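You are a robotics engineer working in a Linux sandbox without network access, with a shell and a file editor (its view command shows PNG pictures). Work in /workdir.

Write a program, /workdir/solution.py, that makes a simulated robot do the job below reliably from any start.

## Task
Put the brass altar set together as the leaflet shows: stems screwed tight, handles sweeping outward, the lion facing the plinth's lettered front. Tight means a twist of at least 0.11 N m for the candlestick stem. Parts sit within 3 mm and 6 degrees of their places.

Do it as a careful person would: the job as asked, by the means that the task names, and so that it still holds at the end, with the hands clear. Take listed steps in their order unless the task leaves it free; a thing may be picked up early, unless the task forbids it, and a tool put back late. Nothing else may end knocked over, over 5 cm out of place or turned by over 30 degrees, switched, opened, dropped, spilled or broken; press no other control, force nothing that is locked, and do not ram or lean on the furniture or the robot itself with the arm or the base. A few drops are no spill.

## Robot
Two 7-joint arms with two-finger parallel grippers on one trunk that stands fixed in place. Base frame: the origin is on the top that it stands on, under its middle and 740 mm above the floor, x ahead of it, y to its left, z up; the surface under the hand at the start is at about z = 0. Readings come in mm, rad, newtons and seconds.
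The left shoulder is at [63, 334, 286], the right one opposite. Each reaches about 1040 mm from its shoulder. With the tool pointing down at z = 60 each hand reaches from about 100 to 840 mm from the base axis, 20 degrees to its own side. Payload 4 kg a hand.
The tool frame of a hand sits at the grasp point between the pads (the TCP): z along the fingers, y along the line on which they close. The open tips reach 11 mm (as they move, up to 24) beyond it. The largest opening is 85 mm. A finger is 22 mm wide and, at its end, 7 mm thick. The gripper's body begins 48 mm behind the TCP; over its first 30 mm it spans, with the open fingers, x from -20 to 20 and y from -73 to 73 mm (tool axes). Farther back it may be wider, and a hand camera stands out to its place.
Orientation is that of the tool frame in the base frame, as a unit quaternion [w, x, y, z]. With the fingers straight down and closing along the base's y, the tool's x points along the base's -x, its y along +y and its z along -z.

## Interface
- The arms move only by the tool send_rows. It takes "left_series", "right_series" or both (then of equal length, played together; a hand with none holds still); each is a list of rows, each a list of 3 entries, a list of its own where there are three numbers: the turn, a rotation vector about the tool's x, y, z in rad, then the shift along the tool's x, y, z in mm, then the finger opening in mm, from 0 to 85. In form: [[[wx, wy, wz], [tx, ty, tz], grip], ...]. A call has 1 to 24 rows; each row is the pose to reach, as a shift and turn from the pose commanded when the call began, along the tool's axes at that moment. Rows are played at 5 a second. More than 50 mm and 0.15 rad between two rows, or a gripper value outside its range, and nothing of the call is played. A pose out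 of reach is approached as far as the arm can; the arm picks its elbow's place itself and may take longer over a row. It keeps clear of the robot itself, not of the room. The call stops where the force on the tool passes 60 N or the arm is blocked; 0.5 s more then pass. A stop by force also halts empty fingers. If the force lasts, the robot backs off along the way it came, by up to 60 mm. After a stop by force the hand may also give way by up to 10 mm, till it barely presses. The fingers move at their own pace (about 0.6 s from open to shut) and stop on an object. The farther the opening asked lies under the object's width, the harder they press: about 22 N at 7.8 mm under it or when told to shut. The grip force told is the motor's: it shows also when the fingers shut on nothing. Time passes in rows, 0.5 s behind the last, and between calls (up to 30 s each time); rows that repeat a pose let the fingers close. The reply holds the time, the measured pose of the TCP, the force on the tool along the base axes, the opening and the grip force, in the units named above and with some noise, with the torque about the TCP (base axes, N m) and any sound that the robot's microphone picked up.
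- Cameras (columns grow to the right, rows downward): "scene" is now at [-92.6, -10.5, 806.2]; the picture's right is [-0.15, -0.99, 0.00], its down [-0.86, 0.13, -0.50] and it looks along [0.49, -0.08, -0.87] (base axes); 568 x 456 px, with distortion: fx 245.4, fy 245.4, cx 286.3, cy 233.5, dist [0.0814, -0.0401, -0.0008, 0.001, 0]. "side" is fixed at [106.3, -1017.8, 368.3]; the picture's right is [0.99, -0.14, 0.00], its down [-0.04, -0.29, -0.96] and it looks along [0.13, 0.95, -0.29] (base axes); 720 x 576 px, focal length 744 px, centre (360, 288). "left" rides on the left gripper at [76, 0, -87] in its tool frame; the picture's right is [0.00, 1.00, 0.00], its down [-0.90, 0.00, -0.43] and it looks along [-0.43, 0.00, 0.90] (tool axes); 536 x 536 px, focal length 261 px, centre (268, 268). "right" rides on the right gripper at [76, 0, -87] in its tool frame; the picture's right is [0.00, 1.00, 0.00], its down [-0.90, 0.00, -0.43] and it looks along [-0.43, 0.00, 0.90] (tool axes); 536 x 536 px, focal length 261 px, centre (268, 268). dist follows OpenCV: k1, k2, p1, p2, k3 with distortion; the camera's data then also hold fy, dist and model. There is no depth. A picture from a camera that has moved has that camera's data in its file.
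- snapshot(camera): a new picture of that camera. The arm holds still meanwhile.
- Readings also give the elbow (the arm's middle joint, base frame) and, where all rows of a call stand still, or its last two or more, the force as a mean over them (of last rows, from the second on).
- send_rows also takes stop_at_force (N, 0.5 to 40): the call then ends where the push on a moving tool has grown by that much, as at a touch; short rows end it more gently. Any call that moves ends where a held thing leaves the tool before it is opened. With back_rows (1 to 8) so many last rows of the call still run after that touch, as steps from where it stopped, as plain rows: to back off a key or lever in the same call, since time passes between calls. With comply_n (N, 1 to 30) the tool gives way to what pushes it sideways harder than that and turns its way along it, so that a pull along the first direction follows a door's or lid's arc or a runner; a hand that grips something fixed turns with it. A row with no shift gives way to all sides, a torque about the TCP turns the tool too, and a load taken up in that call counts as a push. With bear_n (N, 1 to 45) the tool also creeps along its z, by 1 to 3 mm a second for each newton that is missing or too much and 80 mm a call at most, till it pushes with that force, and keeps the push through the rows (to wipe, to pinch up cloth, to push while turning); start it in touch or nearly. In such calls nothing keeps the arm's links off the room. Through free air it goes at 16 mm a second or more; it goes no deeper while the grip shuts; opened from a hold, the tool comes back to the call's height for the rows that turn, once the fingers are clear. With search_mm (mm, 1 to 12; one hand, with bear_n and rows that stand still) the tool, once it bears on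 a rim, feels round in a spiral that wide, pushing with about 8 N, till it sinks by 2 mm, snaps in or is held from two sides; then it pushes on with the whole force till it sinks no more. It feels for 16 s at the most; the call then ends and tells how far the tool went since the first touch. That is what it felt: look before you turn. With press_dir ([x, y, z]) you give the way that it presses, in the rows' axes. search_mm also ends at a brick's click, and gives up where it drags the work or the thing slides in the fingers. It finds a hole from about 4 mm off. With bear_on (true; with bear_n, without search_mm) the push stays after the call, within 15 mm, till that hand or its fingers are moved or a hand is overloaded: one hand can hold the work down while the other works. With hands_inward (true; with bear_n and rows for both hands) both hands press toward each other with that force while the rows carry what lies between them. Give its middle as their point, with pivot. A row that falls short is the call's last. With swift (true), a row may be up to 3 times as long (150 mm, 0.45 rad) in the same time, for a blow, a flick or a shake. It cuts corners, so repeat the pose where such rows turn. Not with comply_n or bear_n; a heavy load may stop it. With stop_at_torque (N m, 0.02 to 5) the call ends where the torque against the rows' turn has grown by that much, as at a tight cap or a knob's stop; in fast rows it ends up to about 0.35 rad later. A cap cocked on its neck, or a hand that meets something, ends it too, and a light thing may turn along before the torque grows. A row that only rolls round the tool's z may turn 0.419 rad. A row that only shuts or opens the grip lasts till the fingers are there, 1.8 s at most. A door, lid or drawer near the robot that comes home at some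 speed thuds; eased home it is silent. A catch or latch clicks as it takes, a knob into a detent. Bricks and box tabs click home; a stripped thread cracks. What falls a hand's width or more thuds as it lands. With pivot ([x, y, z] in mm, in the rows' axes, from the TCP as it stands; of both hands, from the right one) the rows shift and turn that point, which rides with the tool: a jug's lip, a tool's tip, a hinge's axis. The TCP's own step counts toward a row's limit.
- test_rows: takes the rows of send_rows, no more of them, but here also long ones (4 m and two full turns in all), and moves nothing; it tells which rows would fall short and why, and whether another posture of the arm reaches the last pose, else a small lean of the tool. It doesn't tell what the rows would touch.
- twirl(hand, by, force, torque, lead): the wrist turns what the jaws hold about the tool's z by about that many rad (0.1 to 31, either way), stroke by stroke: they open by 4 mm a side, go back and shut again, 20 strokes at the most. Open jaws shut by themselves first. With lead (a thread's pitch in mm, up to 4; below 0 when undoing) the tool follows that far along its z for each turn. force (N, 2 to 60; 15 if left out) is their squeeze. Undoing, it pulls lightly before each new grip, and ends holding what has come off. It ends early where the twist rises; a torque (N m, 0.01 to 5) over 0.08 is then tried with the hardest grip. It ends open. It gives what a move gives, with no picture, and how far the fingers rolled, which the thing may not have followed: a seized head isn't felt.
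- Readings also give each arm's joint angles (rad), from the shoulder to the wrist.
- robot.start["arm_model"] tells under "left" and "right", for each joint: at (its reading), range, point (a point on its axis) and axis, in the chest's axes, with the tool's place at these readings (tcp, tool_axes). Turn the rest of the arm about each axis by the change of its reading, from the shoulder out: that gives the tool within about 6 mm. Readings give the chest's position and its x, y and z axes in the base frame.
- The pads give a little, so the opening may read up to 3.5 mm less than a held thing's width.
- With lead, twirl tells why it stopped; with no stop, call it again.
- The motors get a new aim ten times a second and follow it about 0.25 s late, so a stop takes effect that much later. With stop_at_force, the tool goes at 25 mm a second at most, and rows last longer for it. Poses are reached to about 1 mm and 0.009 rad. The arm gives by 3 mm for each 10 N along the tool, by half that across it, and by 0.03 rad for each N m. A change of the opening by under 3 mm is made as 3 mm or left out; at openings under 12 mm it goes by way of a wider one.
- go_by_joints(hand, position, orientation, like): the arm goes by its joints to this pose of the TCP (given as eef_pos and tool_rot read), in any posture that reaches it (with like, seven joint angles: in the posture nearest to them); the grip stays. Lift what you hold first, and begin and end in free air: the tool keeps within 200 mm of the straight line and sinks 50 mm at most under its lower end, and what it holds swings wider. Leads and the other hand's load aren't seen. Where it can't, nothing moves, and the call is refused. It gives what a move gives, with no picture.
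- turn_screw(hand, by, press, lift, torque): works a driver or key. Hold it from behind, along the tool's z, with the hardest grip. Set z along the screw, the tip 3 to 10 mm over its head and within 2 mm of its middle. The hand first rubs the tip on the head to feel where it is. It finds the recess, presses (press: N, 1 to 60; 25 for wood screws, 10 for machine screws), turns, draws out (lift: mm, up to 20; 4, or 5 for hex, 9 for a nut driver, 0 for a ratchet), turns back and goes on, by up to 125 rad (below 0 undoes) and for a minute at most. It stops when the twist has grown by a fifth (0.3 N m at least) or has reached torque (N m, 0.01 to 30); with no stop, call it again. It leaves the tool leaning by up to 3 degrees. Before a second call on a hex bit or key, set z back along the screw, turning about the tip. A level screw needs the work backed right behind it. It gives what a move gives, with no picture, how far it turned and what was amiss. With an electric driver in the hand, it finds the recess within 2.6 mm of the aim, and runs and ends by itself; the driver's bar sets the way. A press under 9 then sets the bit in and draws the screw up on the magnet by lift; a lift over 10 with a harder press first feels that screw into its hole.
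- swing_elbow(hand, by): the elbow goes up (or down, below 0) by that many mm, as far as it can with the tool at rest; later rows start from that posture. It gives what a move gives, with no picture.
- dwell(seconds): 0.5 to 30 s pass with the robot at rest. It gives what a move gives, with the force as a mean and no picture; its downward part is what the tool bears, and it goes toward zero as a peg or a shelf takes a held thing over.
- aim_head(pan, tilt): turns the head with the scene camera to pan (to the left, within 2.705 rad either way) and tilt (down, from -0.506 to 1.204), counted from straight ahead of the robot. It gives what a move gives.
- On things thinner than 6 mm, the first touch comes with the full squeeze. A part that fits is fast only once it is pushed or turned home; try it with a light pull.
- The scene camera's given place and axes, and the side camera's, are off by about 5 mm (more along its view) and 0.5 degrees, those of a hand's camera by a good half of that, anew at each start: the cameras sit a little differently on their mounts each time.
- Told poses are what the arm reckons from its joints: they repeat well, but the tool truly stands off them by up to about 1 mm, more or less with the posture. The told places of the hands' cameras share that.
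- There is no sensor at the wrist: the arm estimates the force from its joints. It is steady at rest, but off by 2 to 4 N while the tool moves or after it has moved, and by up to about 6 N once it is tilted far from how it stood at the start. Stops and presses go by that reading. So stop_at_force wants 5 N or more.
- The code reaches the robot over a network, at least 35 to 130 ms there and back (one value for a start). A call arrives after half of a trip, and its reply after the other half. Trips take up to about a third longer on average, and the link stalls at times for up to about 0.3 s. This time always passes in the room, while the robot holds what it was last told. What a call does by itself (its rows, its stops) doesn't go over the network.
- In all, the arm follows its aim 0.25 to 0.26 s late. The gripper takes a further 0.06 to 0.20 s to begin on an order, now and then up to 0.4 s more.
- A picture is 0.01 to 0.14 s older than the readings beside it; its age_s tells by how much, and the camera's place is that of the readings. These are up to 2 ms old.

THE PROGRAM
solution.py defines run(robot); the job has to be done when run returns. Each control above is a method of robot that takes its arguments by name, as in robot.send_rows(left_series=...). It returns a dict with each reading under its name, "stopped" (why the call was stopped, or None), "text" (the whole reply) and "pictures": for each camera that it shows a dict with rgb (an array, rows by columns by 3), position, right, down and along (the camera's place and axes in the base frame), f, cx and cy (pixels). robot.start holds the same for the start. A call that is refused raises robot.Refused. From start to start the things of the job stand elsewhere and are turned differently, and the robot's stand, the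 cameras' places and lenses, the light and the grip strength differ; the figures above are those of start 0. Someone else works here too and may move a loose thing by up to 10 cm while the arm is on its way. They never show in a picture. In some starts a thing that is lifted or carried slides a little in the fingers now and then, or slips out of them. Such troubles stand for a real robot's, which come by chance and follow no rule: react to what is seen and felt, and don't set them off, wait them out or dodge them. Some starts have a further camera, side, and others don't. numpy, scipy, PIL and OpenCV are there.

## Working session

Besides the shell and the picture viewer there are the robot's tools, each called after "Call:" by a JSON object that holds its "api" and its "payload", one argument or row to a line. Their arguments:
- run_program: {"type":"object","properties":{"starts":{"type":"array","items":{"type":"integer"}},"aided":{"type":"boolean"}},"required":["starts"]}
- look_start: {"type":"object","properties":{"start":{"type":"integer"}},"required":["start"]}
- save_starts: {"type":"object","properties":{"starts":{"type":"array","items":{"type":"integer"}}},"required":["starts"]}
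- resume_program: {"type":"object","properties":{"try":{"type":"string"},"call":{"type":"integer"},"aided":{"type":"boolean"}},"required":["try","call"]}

Start 0 reads:
time: 0.0
left_eef_pos: [542.0, -40.1, 323.0]
left_tool_rot: [0.0, 0.0, 1.0, 0.0]
left_force: [0.0, 0.0, 0.0]
left_torque: [0.0, 0.0, 0.0]
left_gripper_width: 85.2
left_grip_force: 0.0
left_joint angles: [0.672, 0.782, 0.061, 0.635, -0.044, 1.726, 2.508]
left_elbow: [295.9, 149.9, 584.2]
right_eef_pos: [416.6, -455.3, 313.2]
right_tool_rot: [0.002, -0.002, 1.0, 0.0]
right_force: [0.0, 0.0, 0.0]
right_torque: [0.0, 0.0, 0.0]
right_gripper_width: 85.2
right_grip_force: 0.1
right_joint angles: [0.342, 0.208, 0.845, 1.669, -0.162, 1.333, -2.608]
right_elbow: [149.0, -306.0, 697.2]
chest position: [0.0, 0.0, 285.8]
chest axes: [[1.0, -0.0002, 0.0], [0.0002, 1.0, 0.0], [0.0, 0.0, 1.0]]
head pan, tilt: [-0.155, 1.051]
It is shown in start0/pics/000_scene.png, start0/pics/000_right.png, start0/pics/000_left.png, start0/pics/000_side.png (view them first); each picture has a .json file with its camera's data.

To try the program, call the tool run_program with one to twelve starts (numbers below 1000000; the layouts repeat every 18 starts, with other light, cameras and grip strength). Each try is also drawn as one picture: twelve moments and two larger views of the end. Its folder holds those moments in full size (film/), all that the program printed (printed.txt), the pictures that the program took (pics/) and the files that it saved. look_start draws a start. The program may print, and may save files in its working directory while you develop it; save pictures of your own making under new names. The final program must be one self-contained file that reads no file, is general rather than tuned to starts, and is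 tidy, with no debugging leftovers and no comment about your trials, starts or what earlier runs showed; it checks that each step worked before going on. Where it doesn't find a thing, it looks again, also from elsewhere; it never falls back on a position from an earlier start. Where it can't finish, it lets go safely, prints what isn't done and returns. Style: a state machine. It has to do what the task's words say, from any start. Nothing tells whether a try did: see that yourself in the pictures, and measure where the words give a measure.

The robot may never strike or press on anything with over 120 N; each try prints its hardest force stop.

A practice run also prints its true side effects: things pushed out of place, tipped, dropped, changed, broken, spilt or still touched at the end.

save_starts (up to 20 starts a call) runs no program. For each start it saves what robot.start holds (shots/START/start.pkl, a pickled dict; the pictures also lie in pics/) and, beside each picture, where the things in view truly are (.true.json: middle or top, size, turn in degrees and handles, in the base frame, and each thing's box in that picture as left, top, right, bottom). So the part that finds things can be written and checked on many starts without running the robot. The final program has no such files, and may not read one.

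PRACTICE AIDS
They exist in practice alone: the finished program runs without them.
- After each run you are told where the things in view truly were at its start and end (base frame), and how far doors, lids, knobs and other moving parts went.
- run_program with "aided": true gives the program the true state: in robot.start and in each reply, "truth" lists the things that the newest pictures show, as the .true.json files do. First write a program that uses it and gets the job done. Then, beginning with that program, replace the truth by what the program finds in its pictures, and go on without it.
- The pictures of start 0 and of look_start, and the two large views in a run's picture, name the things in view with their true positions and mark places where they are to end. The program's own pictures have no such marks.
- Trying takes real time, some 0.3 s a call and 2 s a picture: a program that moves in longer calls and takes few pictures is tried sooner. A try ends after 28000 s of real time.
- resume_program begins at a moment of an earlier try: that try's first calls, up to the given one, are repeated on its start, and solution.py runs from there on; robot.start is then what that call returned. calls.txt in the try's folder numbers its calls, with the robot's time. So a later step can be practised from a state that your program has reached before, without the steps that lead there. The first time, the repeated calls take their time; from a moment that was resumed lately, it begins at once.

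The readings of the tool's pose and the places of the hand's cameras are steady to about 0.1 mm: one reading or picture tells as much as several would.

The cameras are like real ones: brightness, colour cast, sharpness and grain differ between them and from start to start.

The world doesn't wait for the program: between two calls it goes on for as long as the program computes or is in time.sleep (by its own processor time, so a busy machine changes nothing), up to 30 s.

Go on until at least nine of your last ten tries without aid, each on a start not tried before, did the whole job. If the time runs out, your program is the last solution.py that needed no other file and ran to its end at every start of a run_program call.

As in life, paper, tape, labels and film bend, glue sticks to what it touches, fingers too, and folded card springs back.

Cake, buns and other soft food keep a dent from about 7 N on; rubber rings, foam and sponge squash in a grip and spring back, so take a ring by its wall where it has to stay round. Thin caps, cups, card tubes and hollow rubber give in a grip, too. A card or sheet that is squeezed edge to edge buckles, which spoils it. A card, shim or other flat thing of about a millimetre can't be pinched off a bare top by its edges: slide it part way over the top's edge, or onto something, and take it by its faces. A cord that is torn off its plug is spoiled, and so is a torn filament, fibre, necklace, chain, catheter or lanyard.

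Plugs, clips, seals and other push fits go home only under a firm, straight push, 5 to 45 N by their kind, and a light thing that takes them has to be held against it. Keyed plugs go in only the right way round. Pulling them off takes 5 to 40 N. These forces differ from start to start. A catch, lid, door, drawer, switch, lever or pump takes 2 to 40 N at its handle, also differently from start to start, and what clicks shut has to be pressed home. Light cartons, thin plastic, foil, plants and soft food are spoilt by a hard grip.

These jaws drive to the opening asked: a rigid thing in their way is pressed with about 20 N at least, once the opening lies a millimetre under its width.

```bash
cd /workdir; ls -laR . | head -50; cat start0/pics/*.json; nproc; free -g; python3 -c "import numpy, scipy, cv2, PIL; print(numpy.__version__, scipy.__version__, cv2.__version__, PIL.__version__)"; python3 --version
```

```text
.:
total 16
drwxr-xr-x  4 agent agent 4096 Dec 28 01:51 .
drwxr-xr-x 22 root  root  4096 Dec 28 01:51 ..
drwxr-xr-x  2 agent agent 4096 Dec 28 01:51 pics
drwxr-xr-x  3 agent agent 4096 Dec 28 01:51 start0

./pics:
total 8
drwxr-xr-x 2 agent agent 4096 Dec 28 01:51 .
drwxr-xr-x 4 agent agent 4096 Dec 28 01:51 ..

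./start0:
total 12
drwxr-xr-x 3 agent agent 4096 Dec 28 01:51 .
drwxr-xr-x 4 agent agent 4096 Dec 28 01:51 ..
drwxr-xr-x 2 agent agent 4096 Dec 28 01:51 pics

./start0/pics:
total 1756
drwxr-xr-x 2 agent agent   4096 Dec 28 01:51 .
drwxr-xr-x 3 agent agent   4096 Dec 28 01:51 ..
-rw-r--r-- 1 agent agent    191 Jan  1  1970 000_left.json
-rw-r--r-- 1 agent agent 368828 Jan  1  1970 000_left.png
-rw-r--r-- 1 agent agent    192 Jan  1  1970 000_right.json
-rw-r--r-- 1 agent agent 393540 Jan  1  1970 000_right.png
-rw-r--r-- 1 agent agent    273 Jan  1  1970 000_scene.json
-rw-r--r-- 1 agent agent 402746 Jan  1  1970 000_scene.png
-rw-r--r-- 1 agent agent    196 Jan  1  1970 000_side.json
-rw-r--r-- 1 agent agent 597389 Jan  1  1970 000_side.png
{"position": [465.2, -39.9, 410.5], "right": [0.0004, 1.0, -0.0008], "down": [0.9022, -0.0, 0.4312], "along": [0.4312, -0.0009, -0.9022], "f": 261.3, "cx": 268.0, "cy": 268.0, "age_s": 0.033}{"position": [340.6, -455.3, 399.1], "right": [-0.003, 1.0, 0.0002], "down": [0.9008, 0.0027, 0.4343], "along": [0.4343, 0.0015, -0.9008], "f": 261.3, "cx": 268.0, "cy": 268.0, "age_s": 0.029}{"position": [-92.6, -10.5, 806.2], "right": [-0.1543, -0.988, 0.0], "down": [-0.8569, 0.1339, -0.4977], "along": [0.4918, -0.0768, -0.8673], "f": 245.4, "cx": 286.3, "cy": 233.5, "fy": 245.4, "dist": [0.0814, -0.0401, -0.0008, 0.001, 0], "model": "radial", "age_s": 0.045}{"position": [106.3, -1017.8, 368.3], "right": [0.9904, -0.1381, 0.0], "down": [-0.0399, -0.2864, -0.9573], "along": [0.1322, 0.9481, -0.2891], "f": 743.8, "cx": 360.0, "cy": 288.0, "age_s": 0.08}2
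               total        used        free      shared  buff/cache   available
Mem:               3           0           3           0           0           3
Swap:              0           0           0
2.3.5 1.16.1 4.12.0 12.3.0
Python 3.13.15
```

View /workdir/start0/pics/000_scene.png

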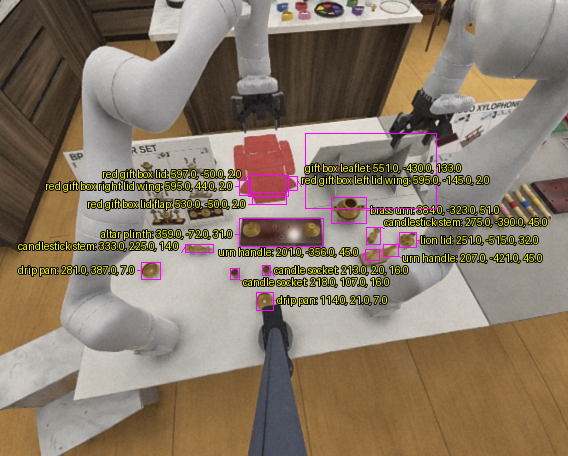

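View /workdir/start0/pics/000_right.png

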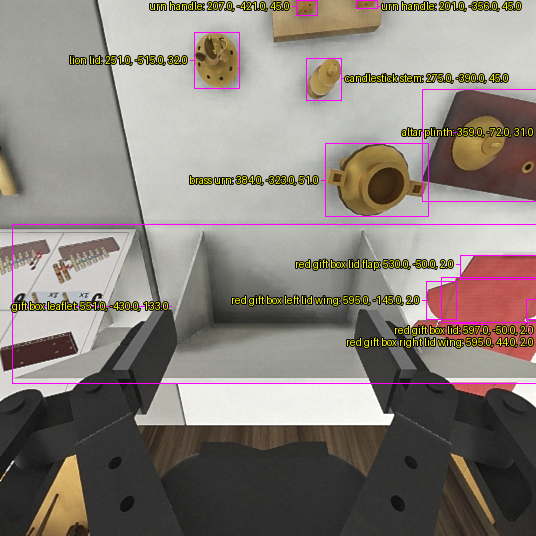

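View /workdir/start0/pics/000_left.png

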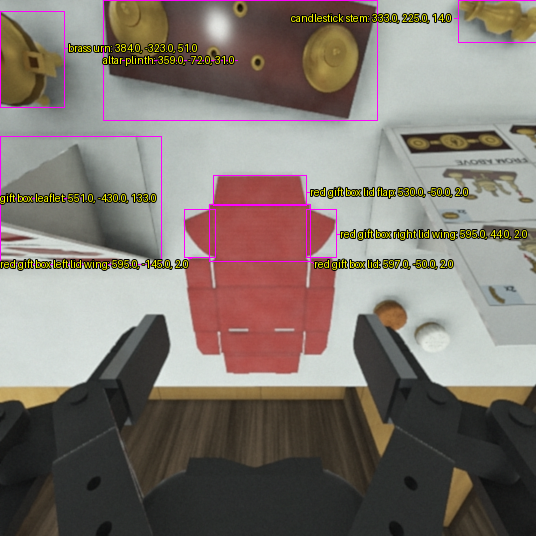

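View /workdir/start0/pics/000_side.png

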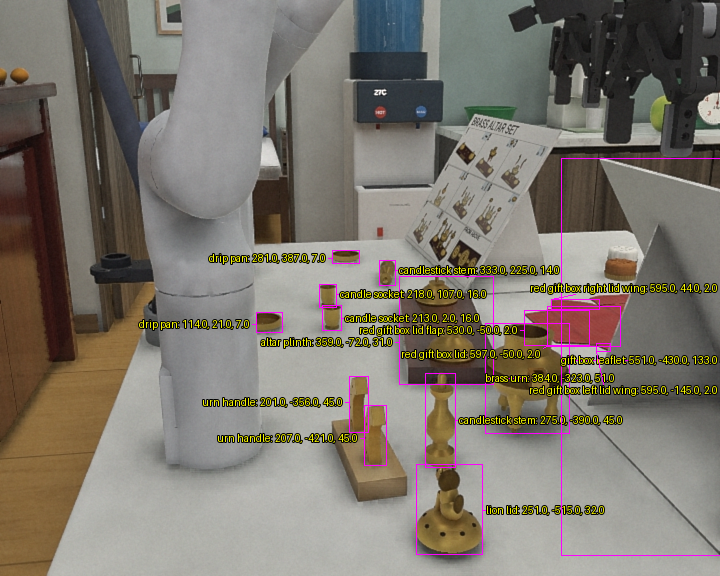

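Call:
{"api": "save_starts", "payload": {
  "starts": [0,1,2,3,4,5,6,7,8,9,10,11,12,13,14,15,16,17]
}}

```text
shots/0: start.pkl, pics/000_scene.true.json, pics/000_right.true.json, pics/000_left.true.json, pics/000_side.true.json
shots/1: start.pkl, pics/000_scene.true.json, pics/000_right.true.json, pics/000_left.true.json, pics/000_side.true.json
shots/2: start.pkl, pics/000_scene.true.json, pics/000_right.true.json, pics/000_left.true.json, pics/000_side.true.json
shots/3: start.pkl, pics/000_scene.true.json, pics/000_right.true.json, pics/000_left.true.json, pics/000_side.true.json
shots/4: start.pkl, pics/000_scene.true.json, pics/000_right.true.json, pics/000_left.true.json, pics/000_side.true.json
shots/5: start.pkl, pics/000_scene.true.json, pics/000_right.true.json, pics/000_left.true.json, pics/000_side.true.json
shots/6: start.pkl, pics/000_scene.true.json, pics/000_right.true.json, pics/000_left.true.json, pics/000_side.true.json
shots/7: start.pkl, pics/000_scene.true.json, pics/000_right.true.json, pics/000_left.true.json, pics/000_side.true.json
shots/8: start.pkl, pics/000_scene.true.json, pics/000_right.true.json, pics/000_left.true.json, pics/000_side.true.json
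shots/9: start.pkl, pics/000_scene.true.json, pics/000_right.true.json, pics/000_left.true.json, pics/000_side.true.json
shots/10: start.pkl, pics/000_scene.true.json, pics/000_right.true.json, pics/000_left.true.json, pics/000_side.true.json
shots/11: start.pkl, pics/000_scene.true.json, pics/000_right.true.json, pics/000_left.true.json, pics/000_side.true.json
shots/12: start.pkl, pics/000_scene.true.json, pics/000_right.true.json, pics/000_left.true.json, pics/000_side.true.json
shots/13: start.pkl, pics/000_scene.true.json, pics/000_right.true.json, pics/000_left.true.json, pics/000_side.true.json
shots/14: start.pkl, pics/000_scene.true.json, pics/000_right.true.json, pics/000_left.true.json, pics/000_side.true.json
shots/15: start.pkl, pics/000_scene.true.json, pics/000_right.true.json, pics/000_left.true.json, pics/000_side.true.json
shots/16: start.pkl, pics/000_scene.true.json, pics/000_right.true.json, pics/000_left.true.json, pics/000_side.true.json
shots/17: start.pkl, pics/000_scene.true.json, pics/000_right.true.json, pics/000_left.true.json, pics/000_side.true.json
```

```bash
cd /workdir; ls -la shots/0 shots/0/pics; cat shots/0/pics/000_scene.true.json; python3 -c "
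import pickle
s=pickle.load(open('shots/0/start.pkl','rb'))
for k,v in s.items():
    if k=='pictures':
        for c,p in v.items(): print(c,{a:(b.shape if a=='rgb' else b) for a,b in p.items()})
    else: print(k,repr(v))
"
```

```text
shots/0:
total 3676
drwxr-xr-x  3 agent agent    4096 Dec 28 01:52 .
drwxr-xr-x 20 agent agent    4096 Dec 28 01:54 ..
drwxr-xr-x  2 agent agent    4096 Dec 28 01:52 pics
-rw-r--r--  1 agent agent 3750158 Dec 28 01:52 start.pkl

shots/0/pics:
total 1780
drwxr-xr-x 2 agent agent   4096 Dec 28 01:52 .
drwxr-xr-x 3 agent agent   4096 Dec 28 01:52 ..
-rw-r--r-- 1 agent agent    191 Jan  1  1970 000_left.json
-rw-r--r-- 1 agent agent 373208 Jan  1  1970 000_left.png
-rw-r--r-- 1 agent agent   2734 Jan  1  1970 000_left.true.json
-rw-r--r-- 1 agent agent    192 Jan  1  1970 000_right.json
-rw-r--r-- 1 agent agent 394063 Jan  1  1970 000_right.png
-rw-r--r-- 1 agent agent   2820 Jan  1  1970 000_right.true.json
-rw-r--r-- 1 agent agent    273 Jan  1  1970 000_scene.json
-rw-r--r-- 1 agent agent 399992 Jan  1  1970 000_scene.png
-rw-r--r-- 1 agent agent   2977 Jan  1  1970 000_scene.true.json
-rw-r--r-- 1 agent agent    196 Jan  1  1970 000_side.json
-rw-r--r-- 1 agent agent 602542 Jan  1  1970 000_side.png
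-rw-r--r-- 1 agent agent   2977 Jan  1  1970 000_side.true.json
{"time_s": 0.0, "things": [{"name": "altar plinth", "centre": [359.0, -72.0, 31.0], "size": [300.0, 110.0, 61.0], "yaw": -99.0, "tilt": 0, "foot_top_z": [0.0, 61.0], "box": [239, 218, 323, 246]}, {"name": "brass urn", "centre": [384.0, -323.0, 51.0], "size": [118.0, 84.0, 102.0], "yaw": 82.0, "tilt": 0, "foot_top_z": [0.0, 102.0], "box": [331, 197, 366, 223]}, {"name": "urn handle", "centre": [201.0, -356.0, 45.0], "size": [34.0, 12.0, 72.0], "yaw": -85.0, "tilt": 0, "foot_top_z": [9.0, 81.0], "box": [365, 249, 379, 260]}, {"name": "urn handle", "centre": [207.0, -421.0, 45.0], "size": [34.0, 12.0, 72.0], "yaw": -85.0, "tilt": 0, "foot_top_z": [9.0, 81.0], "box": [383, 244, 398, 256]}, {"name": "lion lid", "centre": [251.0, -515.0, 32.0], "size": [53.0, 53.0, 63.0], "yaw": -164.0, "tilt": 0, "foot_top_z": [0.0, 63.0], "box": [399, 232, 416, 247]}, {"name": "drip pan", "centre": [114.0, 21.0, 7.0], "size": [54.0, 54.0, 13.0], "yaw": -19.0, "tilt": 0, "foot_top_z": [0.0, 13.0], "box": [256, 292, 273, 310]}, {"name": "candle socket", "centre": [213.0, 2.0, 16.0], "size": [24.0, 24.0, 31.0], "yaw": -122.0, "tilt": 0, "foot_top_z": [0.0, 31.0], "box": [262, 265, 270, 275]}, {"name": "drip pan", "centre": [281.0, 387.0, 7.0], "size": [54.0, 54.0, 13.0], "yaw": -90.0, "tilt": 0, "foot_top_z": [0.0, 13.0], "box": [141, 262, 160, 279]}, {"name": "candle socket", "centre": [218.0, 107.0, 16.0], "size": [24.0, 24.0, 31.0], "yaw": -123.0, "tilt": 0, "foot_top_z": [0.0, 31.0], "box": [230, 268, 239, 279]}, {"name": "candlestick stem", "centre": [333.0, 225.0, 14.0], "size": [28.0, 28.0, 90.0], "yaw": -103.0, "tilt": 91, "foot_top_z": [-1.0, 28.0], "box": [185, 244, 213, 252]}, {"name": "candlestick stem", "centre": [275.0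, -390.0, 45.0], "size": [28.0, 28.0, 90.0], "yaw": -127.0, "tilt": 0, "foot_top_z": [0.0, 91.0], "box": [366, 227, 380, 244]}, {"name": "gift box leaflet", "centre": [551.0, -430.0, 133.0], "size": [420.0, 193.0, 265.0], "yaw": 90.0, "tilt": 0, "foot_top_z": [0.0, 265.0], "box": [305, 133, 436, 208]}, {"name": "red gift box lid flap", "centre": [530.0, -50.0, 2.0], "handles": [[516.0, -50.0, 2.0]], "moves": "turns", "axis": [0.0, 1.0, 0.0], "pivot": [551.0, -50.0, 2.0], "now": -0.0, "shut_open": [90.0, 0.0], "box": [252, 192, 286, 204]}, {"name": "red gift box lid", "centre": [597.0, -50.0, 2.0], "moves": "turns", "axis": [0.0, 1.0, 0.0], "pivot": [644.0, -50.0, 2.0], "now": -0.0, "shut_open": [90.0, 0.0], "box": [248, 175, 288, 196]}, {"name": "red gift box right lid wing", "centre": [595.0, 44.0, 2.0], "handles": [[582.0, 62.0, 2.0]], "moves": "turns", "axis": [1.0, 0.0, 0.0], "pivot": [597.0, 27.0, 2.0], "now": 0.0, "shut_open": [90.0, 0.0], "box": [239, 180, 250, 195]}, {"name": "red gift box left lid wing", "centre": [595.0, -145.0, 2.0], "handles": [[582.0, -162.0, 2.0]], "moves": "turns", "axis": [-1.0, 0.0, 0.0], "pivot": [597.0, -127.0, 2.0], "now": 0.0, "shut_open": [90.0, 0.0], "box": [285, 176, 297, 190]}]}stopped None
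text 'time: 0.0\nleft_eef_pos: [542.0, -40.1, 323.0]\nleft_tool_rot: [0.0, 0.0, 1.0, 0.0]\nleft_force: [0.0, 0.0, 0.0]\nleft_torque: [0.0, 0.0, 0.0]\nleft_gripper_width: 85.2\nleft_grip_force: 0.0\nleft_joint angles: [0.672, 0.782, 0.061, 0.635, -0.044, 1.726, 2.508]\nleft_elbow: [295.9, 149.9, 584.2]\nright_eef_pos: [416.6, -455.3, 313.2]\nright_tool_rot: [0.002, -0.002, 1.0, 0.0]\nright_force: [0.0, 0.0, 0.0]\nright_torque: [0.0, 0.0, 0.0]\nright_gripper_width: 85.2\nright_grip_force: 0.1\nright_joint angles: [0.342, 0.208, 0.845, 1.669, -0.162, 1.333, -2.608]\nright_elbow: [149.0, -306.0, 697.2]\nchest position: [0.0, 0.0, 285.8]\nchest axes: [[1.0, -0.0002, 0.0], [0.0002, 1.0, 0.0], [0.0, 0.0, 1.0]]\nhead pan, tilt: [-0.155, 1.051]'
time 0.0
left_eef_pos [542.0, -40.1, 323.0]
left_tool_rot [0.0, 0.0, 1.0, 0.0]
left_force [0.0, 0.0, 0.0]
left_torque [0.0, 0.0, 0.0]
left_gripper_width 85.2
left_grip_force 0.0
left_joint angles [0.672, 0.782, 0.061, 0.635, -0.044, 1.726, 2.508]
left_elbow [295.9, 149.9, 584.2]
right_eef_pos [416.6, -455.3, 313.2]
right_tool_rot [0.002, -0.002, 1.0, 0.0]
right_force [0.0, 0.0, 0.0]
right_torque [0.0, 0.0, 0.0]
right_gripper_width 85.2
right_grip_force 0.1
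right_joint angles [0.342, 0.208, 0.845, 1.669, -0.162, 1.333, -2.608]
right_elbow [149.0, -306.0, 697.2]
chest position [0.0, 0.0, 285.8]
chest axes [[1.0, -0.0002, 0.0], [0.0002, 1.0, 0.0], [0.0, 0.0, 1.0]]
head pan, tilt [-0.155, 1.051]
scene {'position': array([-92.6, -10.5, 806.2]), 'right': array([-0.1543, -0.988 ,  0.    ]), 'down': array([-0.8569,  0.1339, -0.4977]), 'along': array([ 0.4918, -0.0768, -0.8673]), 'f': 245.4, 'cx': 286.3, 'cy': 233.5, 'fy': 245.4, 'dist': array([ 0.0814, -0.0401, -0.0008,  0.001 ,  0.    ]), 'model': 'radial', 'age_s': 0.045, 'rgb': (456, 568, 3)}
right {'position': array([ 340.6, -455.3,  399.1]), 'right': array([-3.e-03,  1.e+00,  2.e-04]), 'down': array([0.9008, 0.0027, 0.4343]), 'along': array([ 0.4343,  0.0015, -0.9008]), 'f': 261.3, 'cx': 268.0, 'cy': 268.0, 'age_s': 0.029, 'rgb': (536, 536, 3)}
left {'position': array([465.2, -39.9, 410.5]), 'right': array([ 4.e-04,  1.e+00, -8.e-04]), 'down': array([ 0.9022, -0.    ,  0.4312]), 'along': array([ 4.312e-01, -9.000e-04, -9.022e-01]), 'f': 261.3, 'cx': 268.0, 'cy': 268.0, 'age_s': 0.033, 'rgb': (536, 536, 3)}
side {'position': array([  106.3, -1017.8,   368.3]), 'right': array([ 0.9904, -0.1381,  0.    ]), 'down': array([-0.0399, -0.2864, -0.9573]), 'along': array([ 0.1322,  0.9481, -0.2891]), 'f': 743.8, 'cx': 360.0, 'cy': 288.0, 'age_s': 0.08, 'rgb': (576, 720, 3)}
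arm_model {'left': {'at': [0.67143, 0.78156, 0.06126, 0.6346, -0.04398, 1.72561, 2.50734], 'range': [[-3.05433, 3.05433], [-2.19911, 2.19911], [-3.05433, 3.05433], [0.03491, 2.53073], [-3.05433, 3.05433], [-2.04204, 2.04204], [-3.05433, 3.05433]], 'point': [[60.0, 330.0, -128.3], [63.3, 334.2, 0.0], [183.3, 247.0, 149.4], [295.6, 149.7, 298.4], [457.7, 22.5, 330.4], [541.9, -39.7, 346.8], [541.8, -40.0, 179.4]], 'axis': [[0.0, 0.0, -1.0], [0.622, 0.783, 0.0], [0.5515, -0.4381, 0.7099], [0.5868, 0.8086, 0.0431], [0.7956, -0.5857, 0.1548], [0.5929, 0.8053, -0.0003], [0.0004, -0.0006, -1.0]], 'slides': [False, False, False, False, False, False, False], 'tcp': [541.9, -40.1, 37.3], 'tool_axes': [[-1.0, 0.0004, -0.0004], [0.0004, 1.0, -0.0006], [0.0004, -0.0006, -1.0]]}, 'right': {'at': [0.34139, 0.20769, 0.84561, 1.66871, -0.16179, 1.33396, -2.60735], 'range': [[-3.05433, 3.05433], [-2.19911, 2.19911], [-3.05433, 3.05433], [0.03491, 2.53073], [-3.05433, 3.05433], [-2.04204, 2.04204], [-3.05433, 3.05433]], 'point': [[60.0, -330.0, -128.3], [61.8, -335.1, 0.0], [104.8, -326.5, 205.9], [148.7, -306.5, 410.8], [326.6, -403.5, 361.5], [415.5, -455.5, 336.9], [416.2, -455.3, 169.5]], 'axis': [[0.0, 0.0, 1.0], [-0.3348, 0.9423, 0.0], [-0.1944, -0.0691, -0.9785], [0.4679, 0.8702, -0.1544], [-0.839, 0.4923, 0.2318], [0.5065, 0.8622, 0.0023], [-0.0037, -0.0005, 1.0]], 'slides': [False, False, False, False, False, False, False], 'tcp': [416.8, -455.2, 27.4], 'tool_axes': [[-1.0, -0.0031, -0.0037], [-0.0031, 1.0, 0.0005], [0.0037, 0.0005, -1.0]]}}
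```

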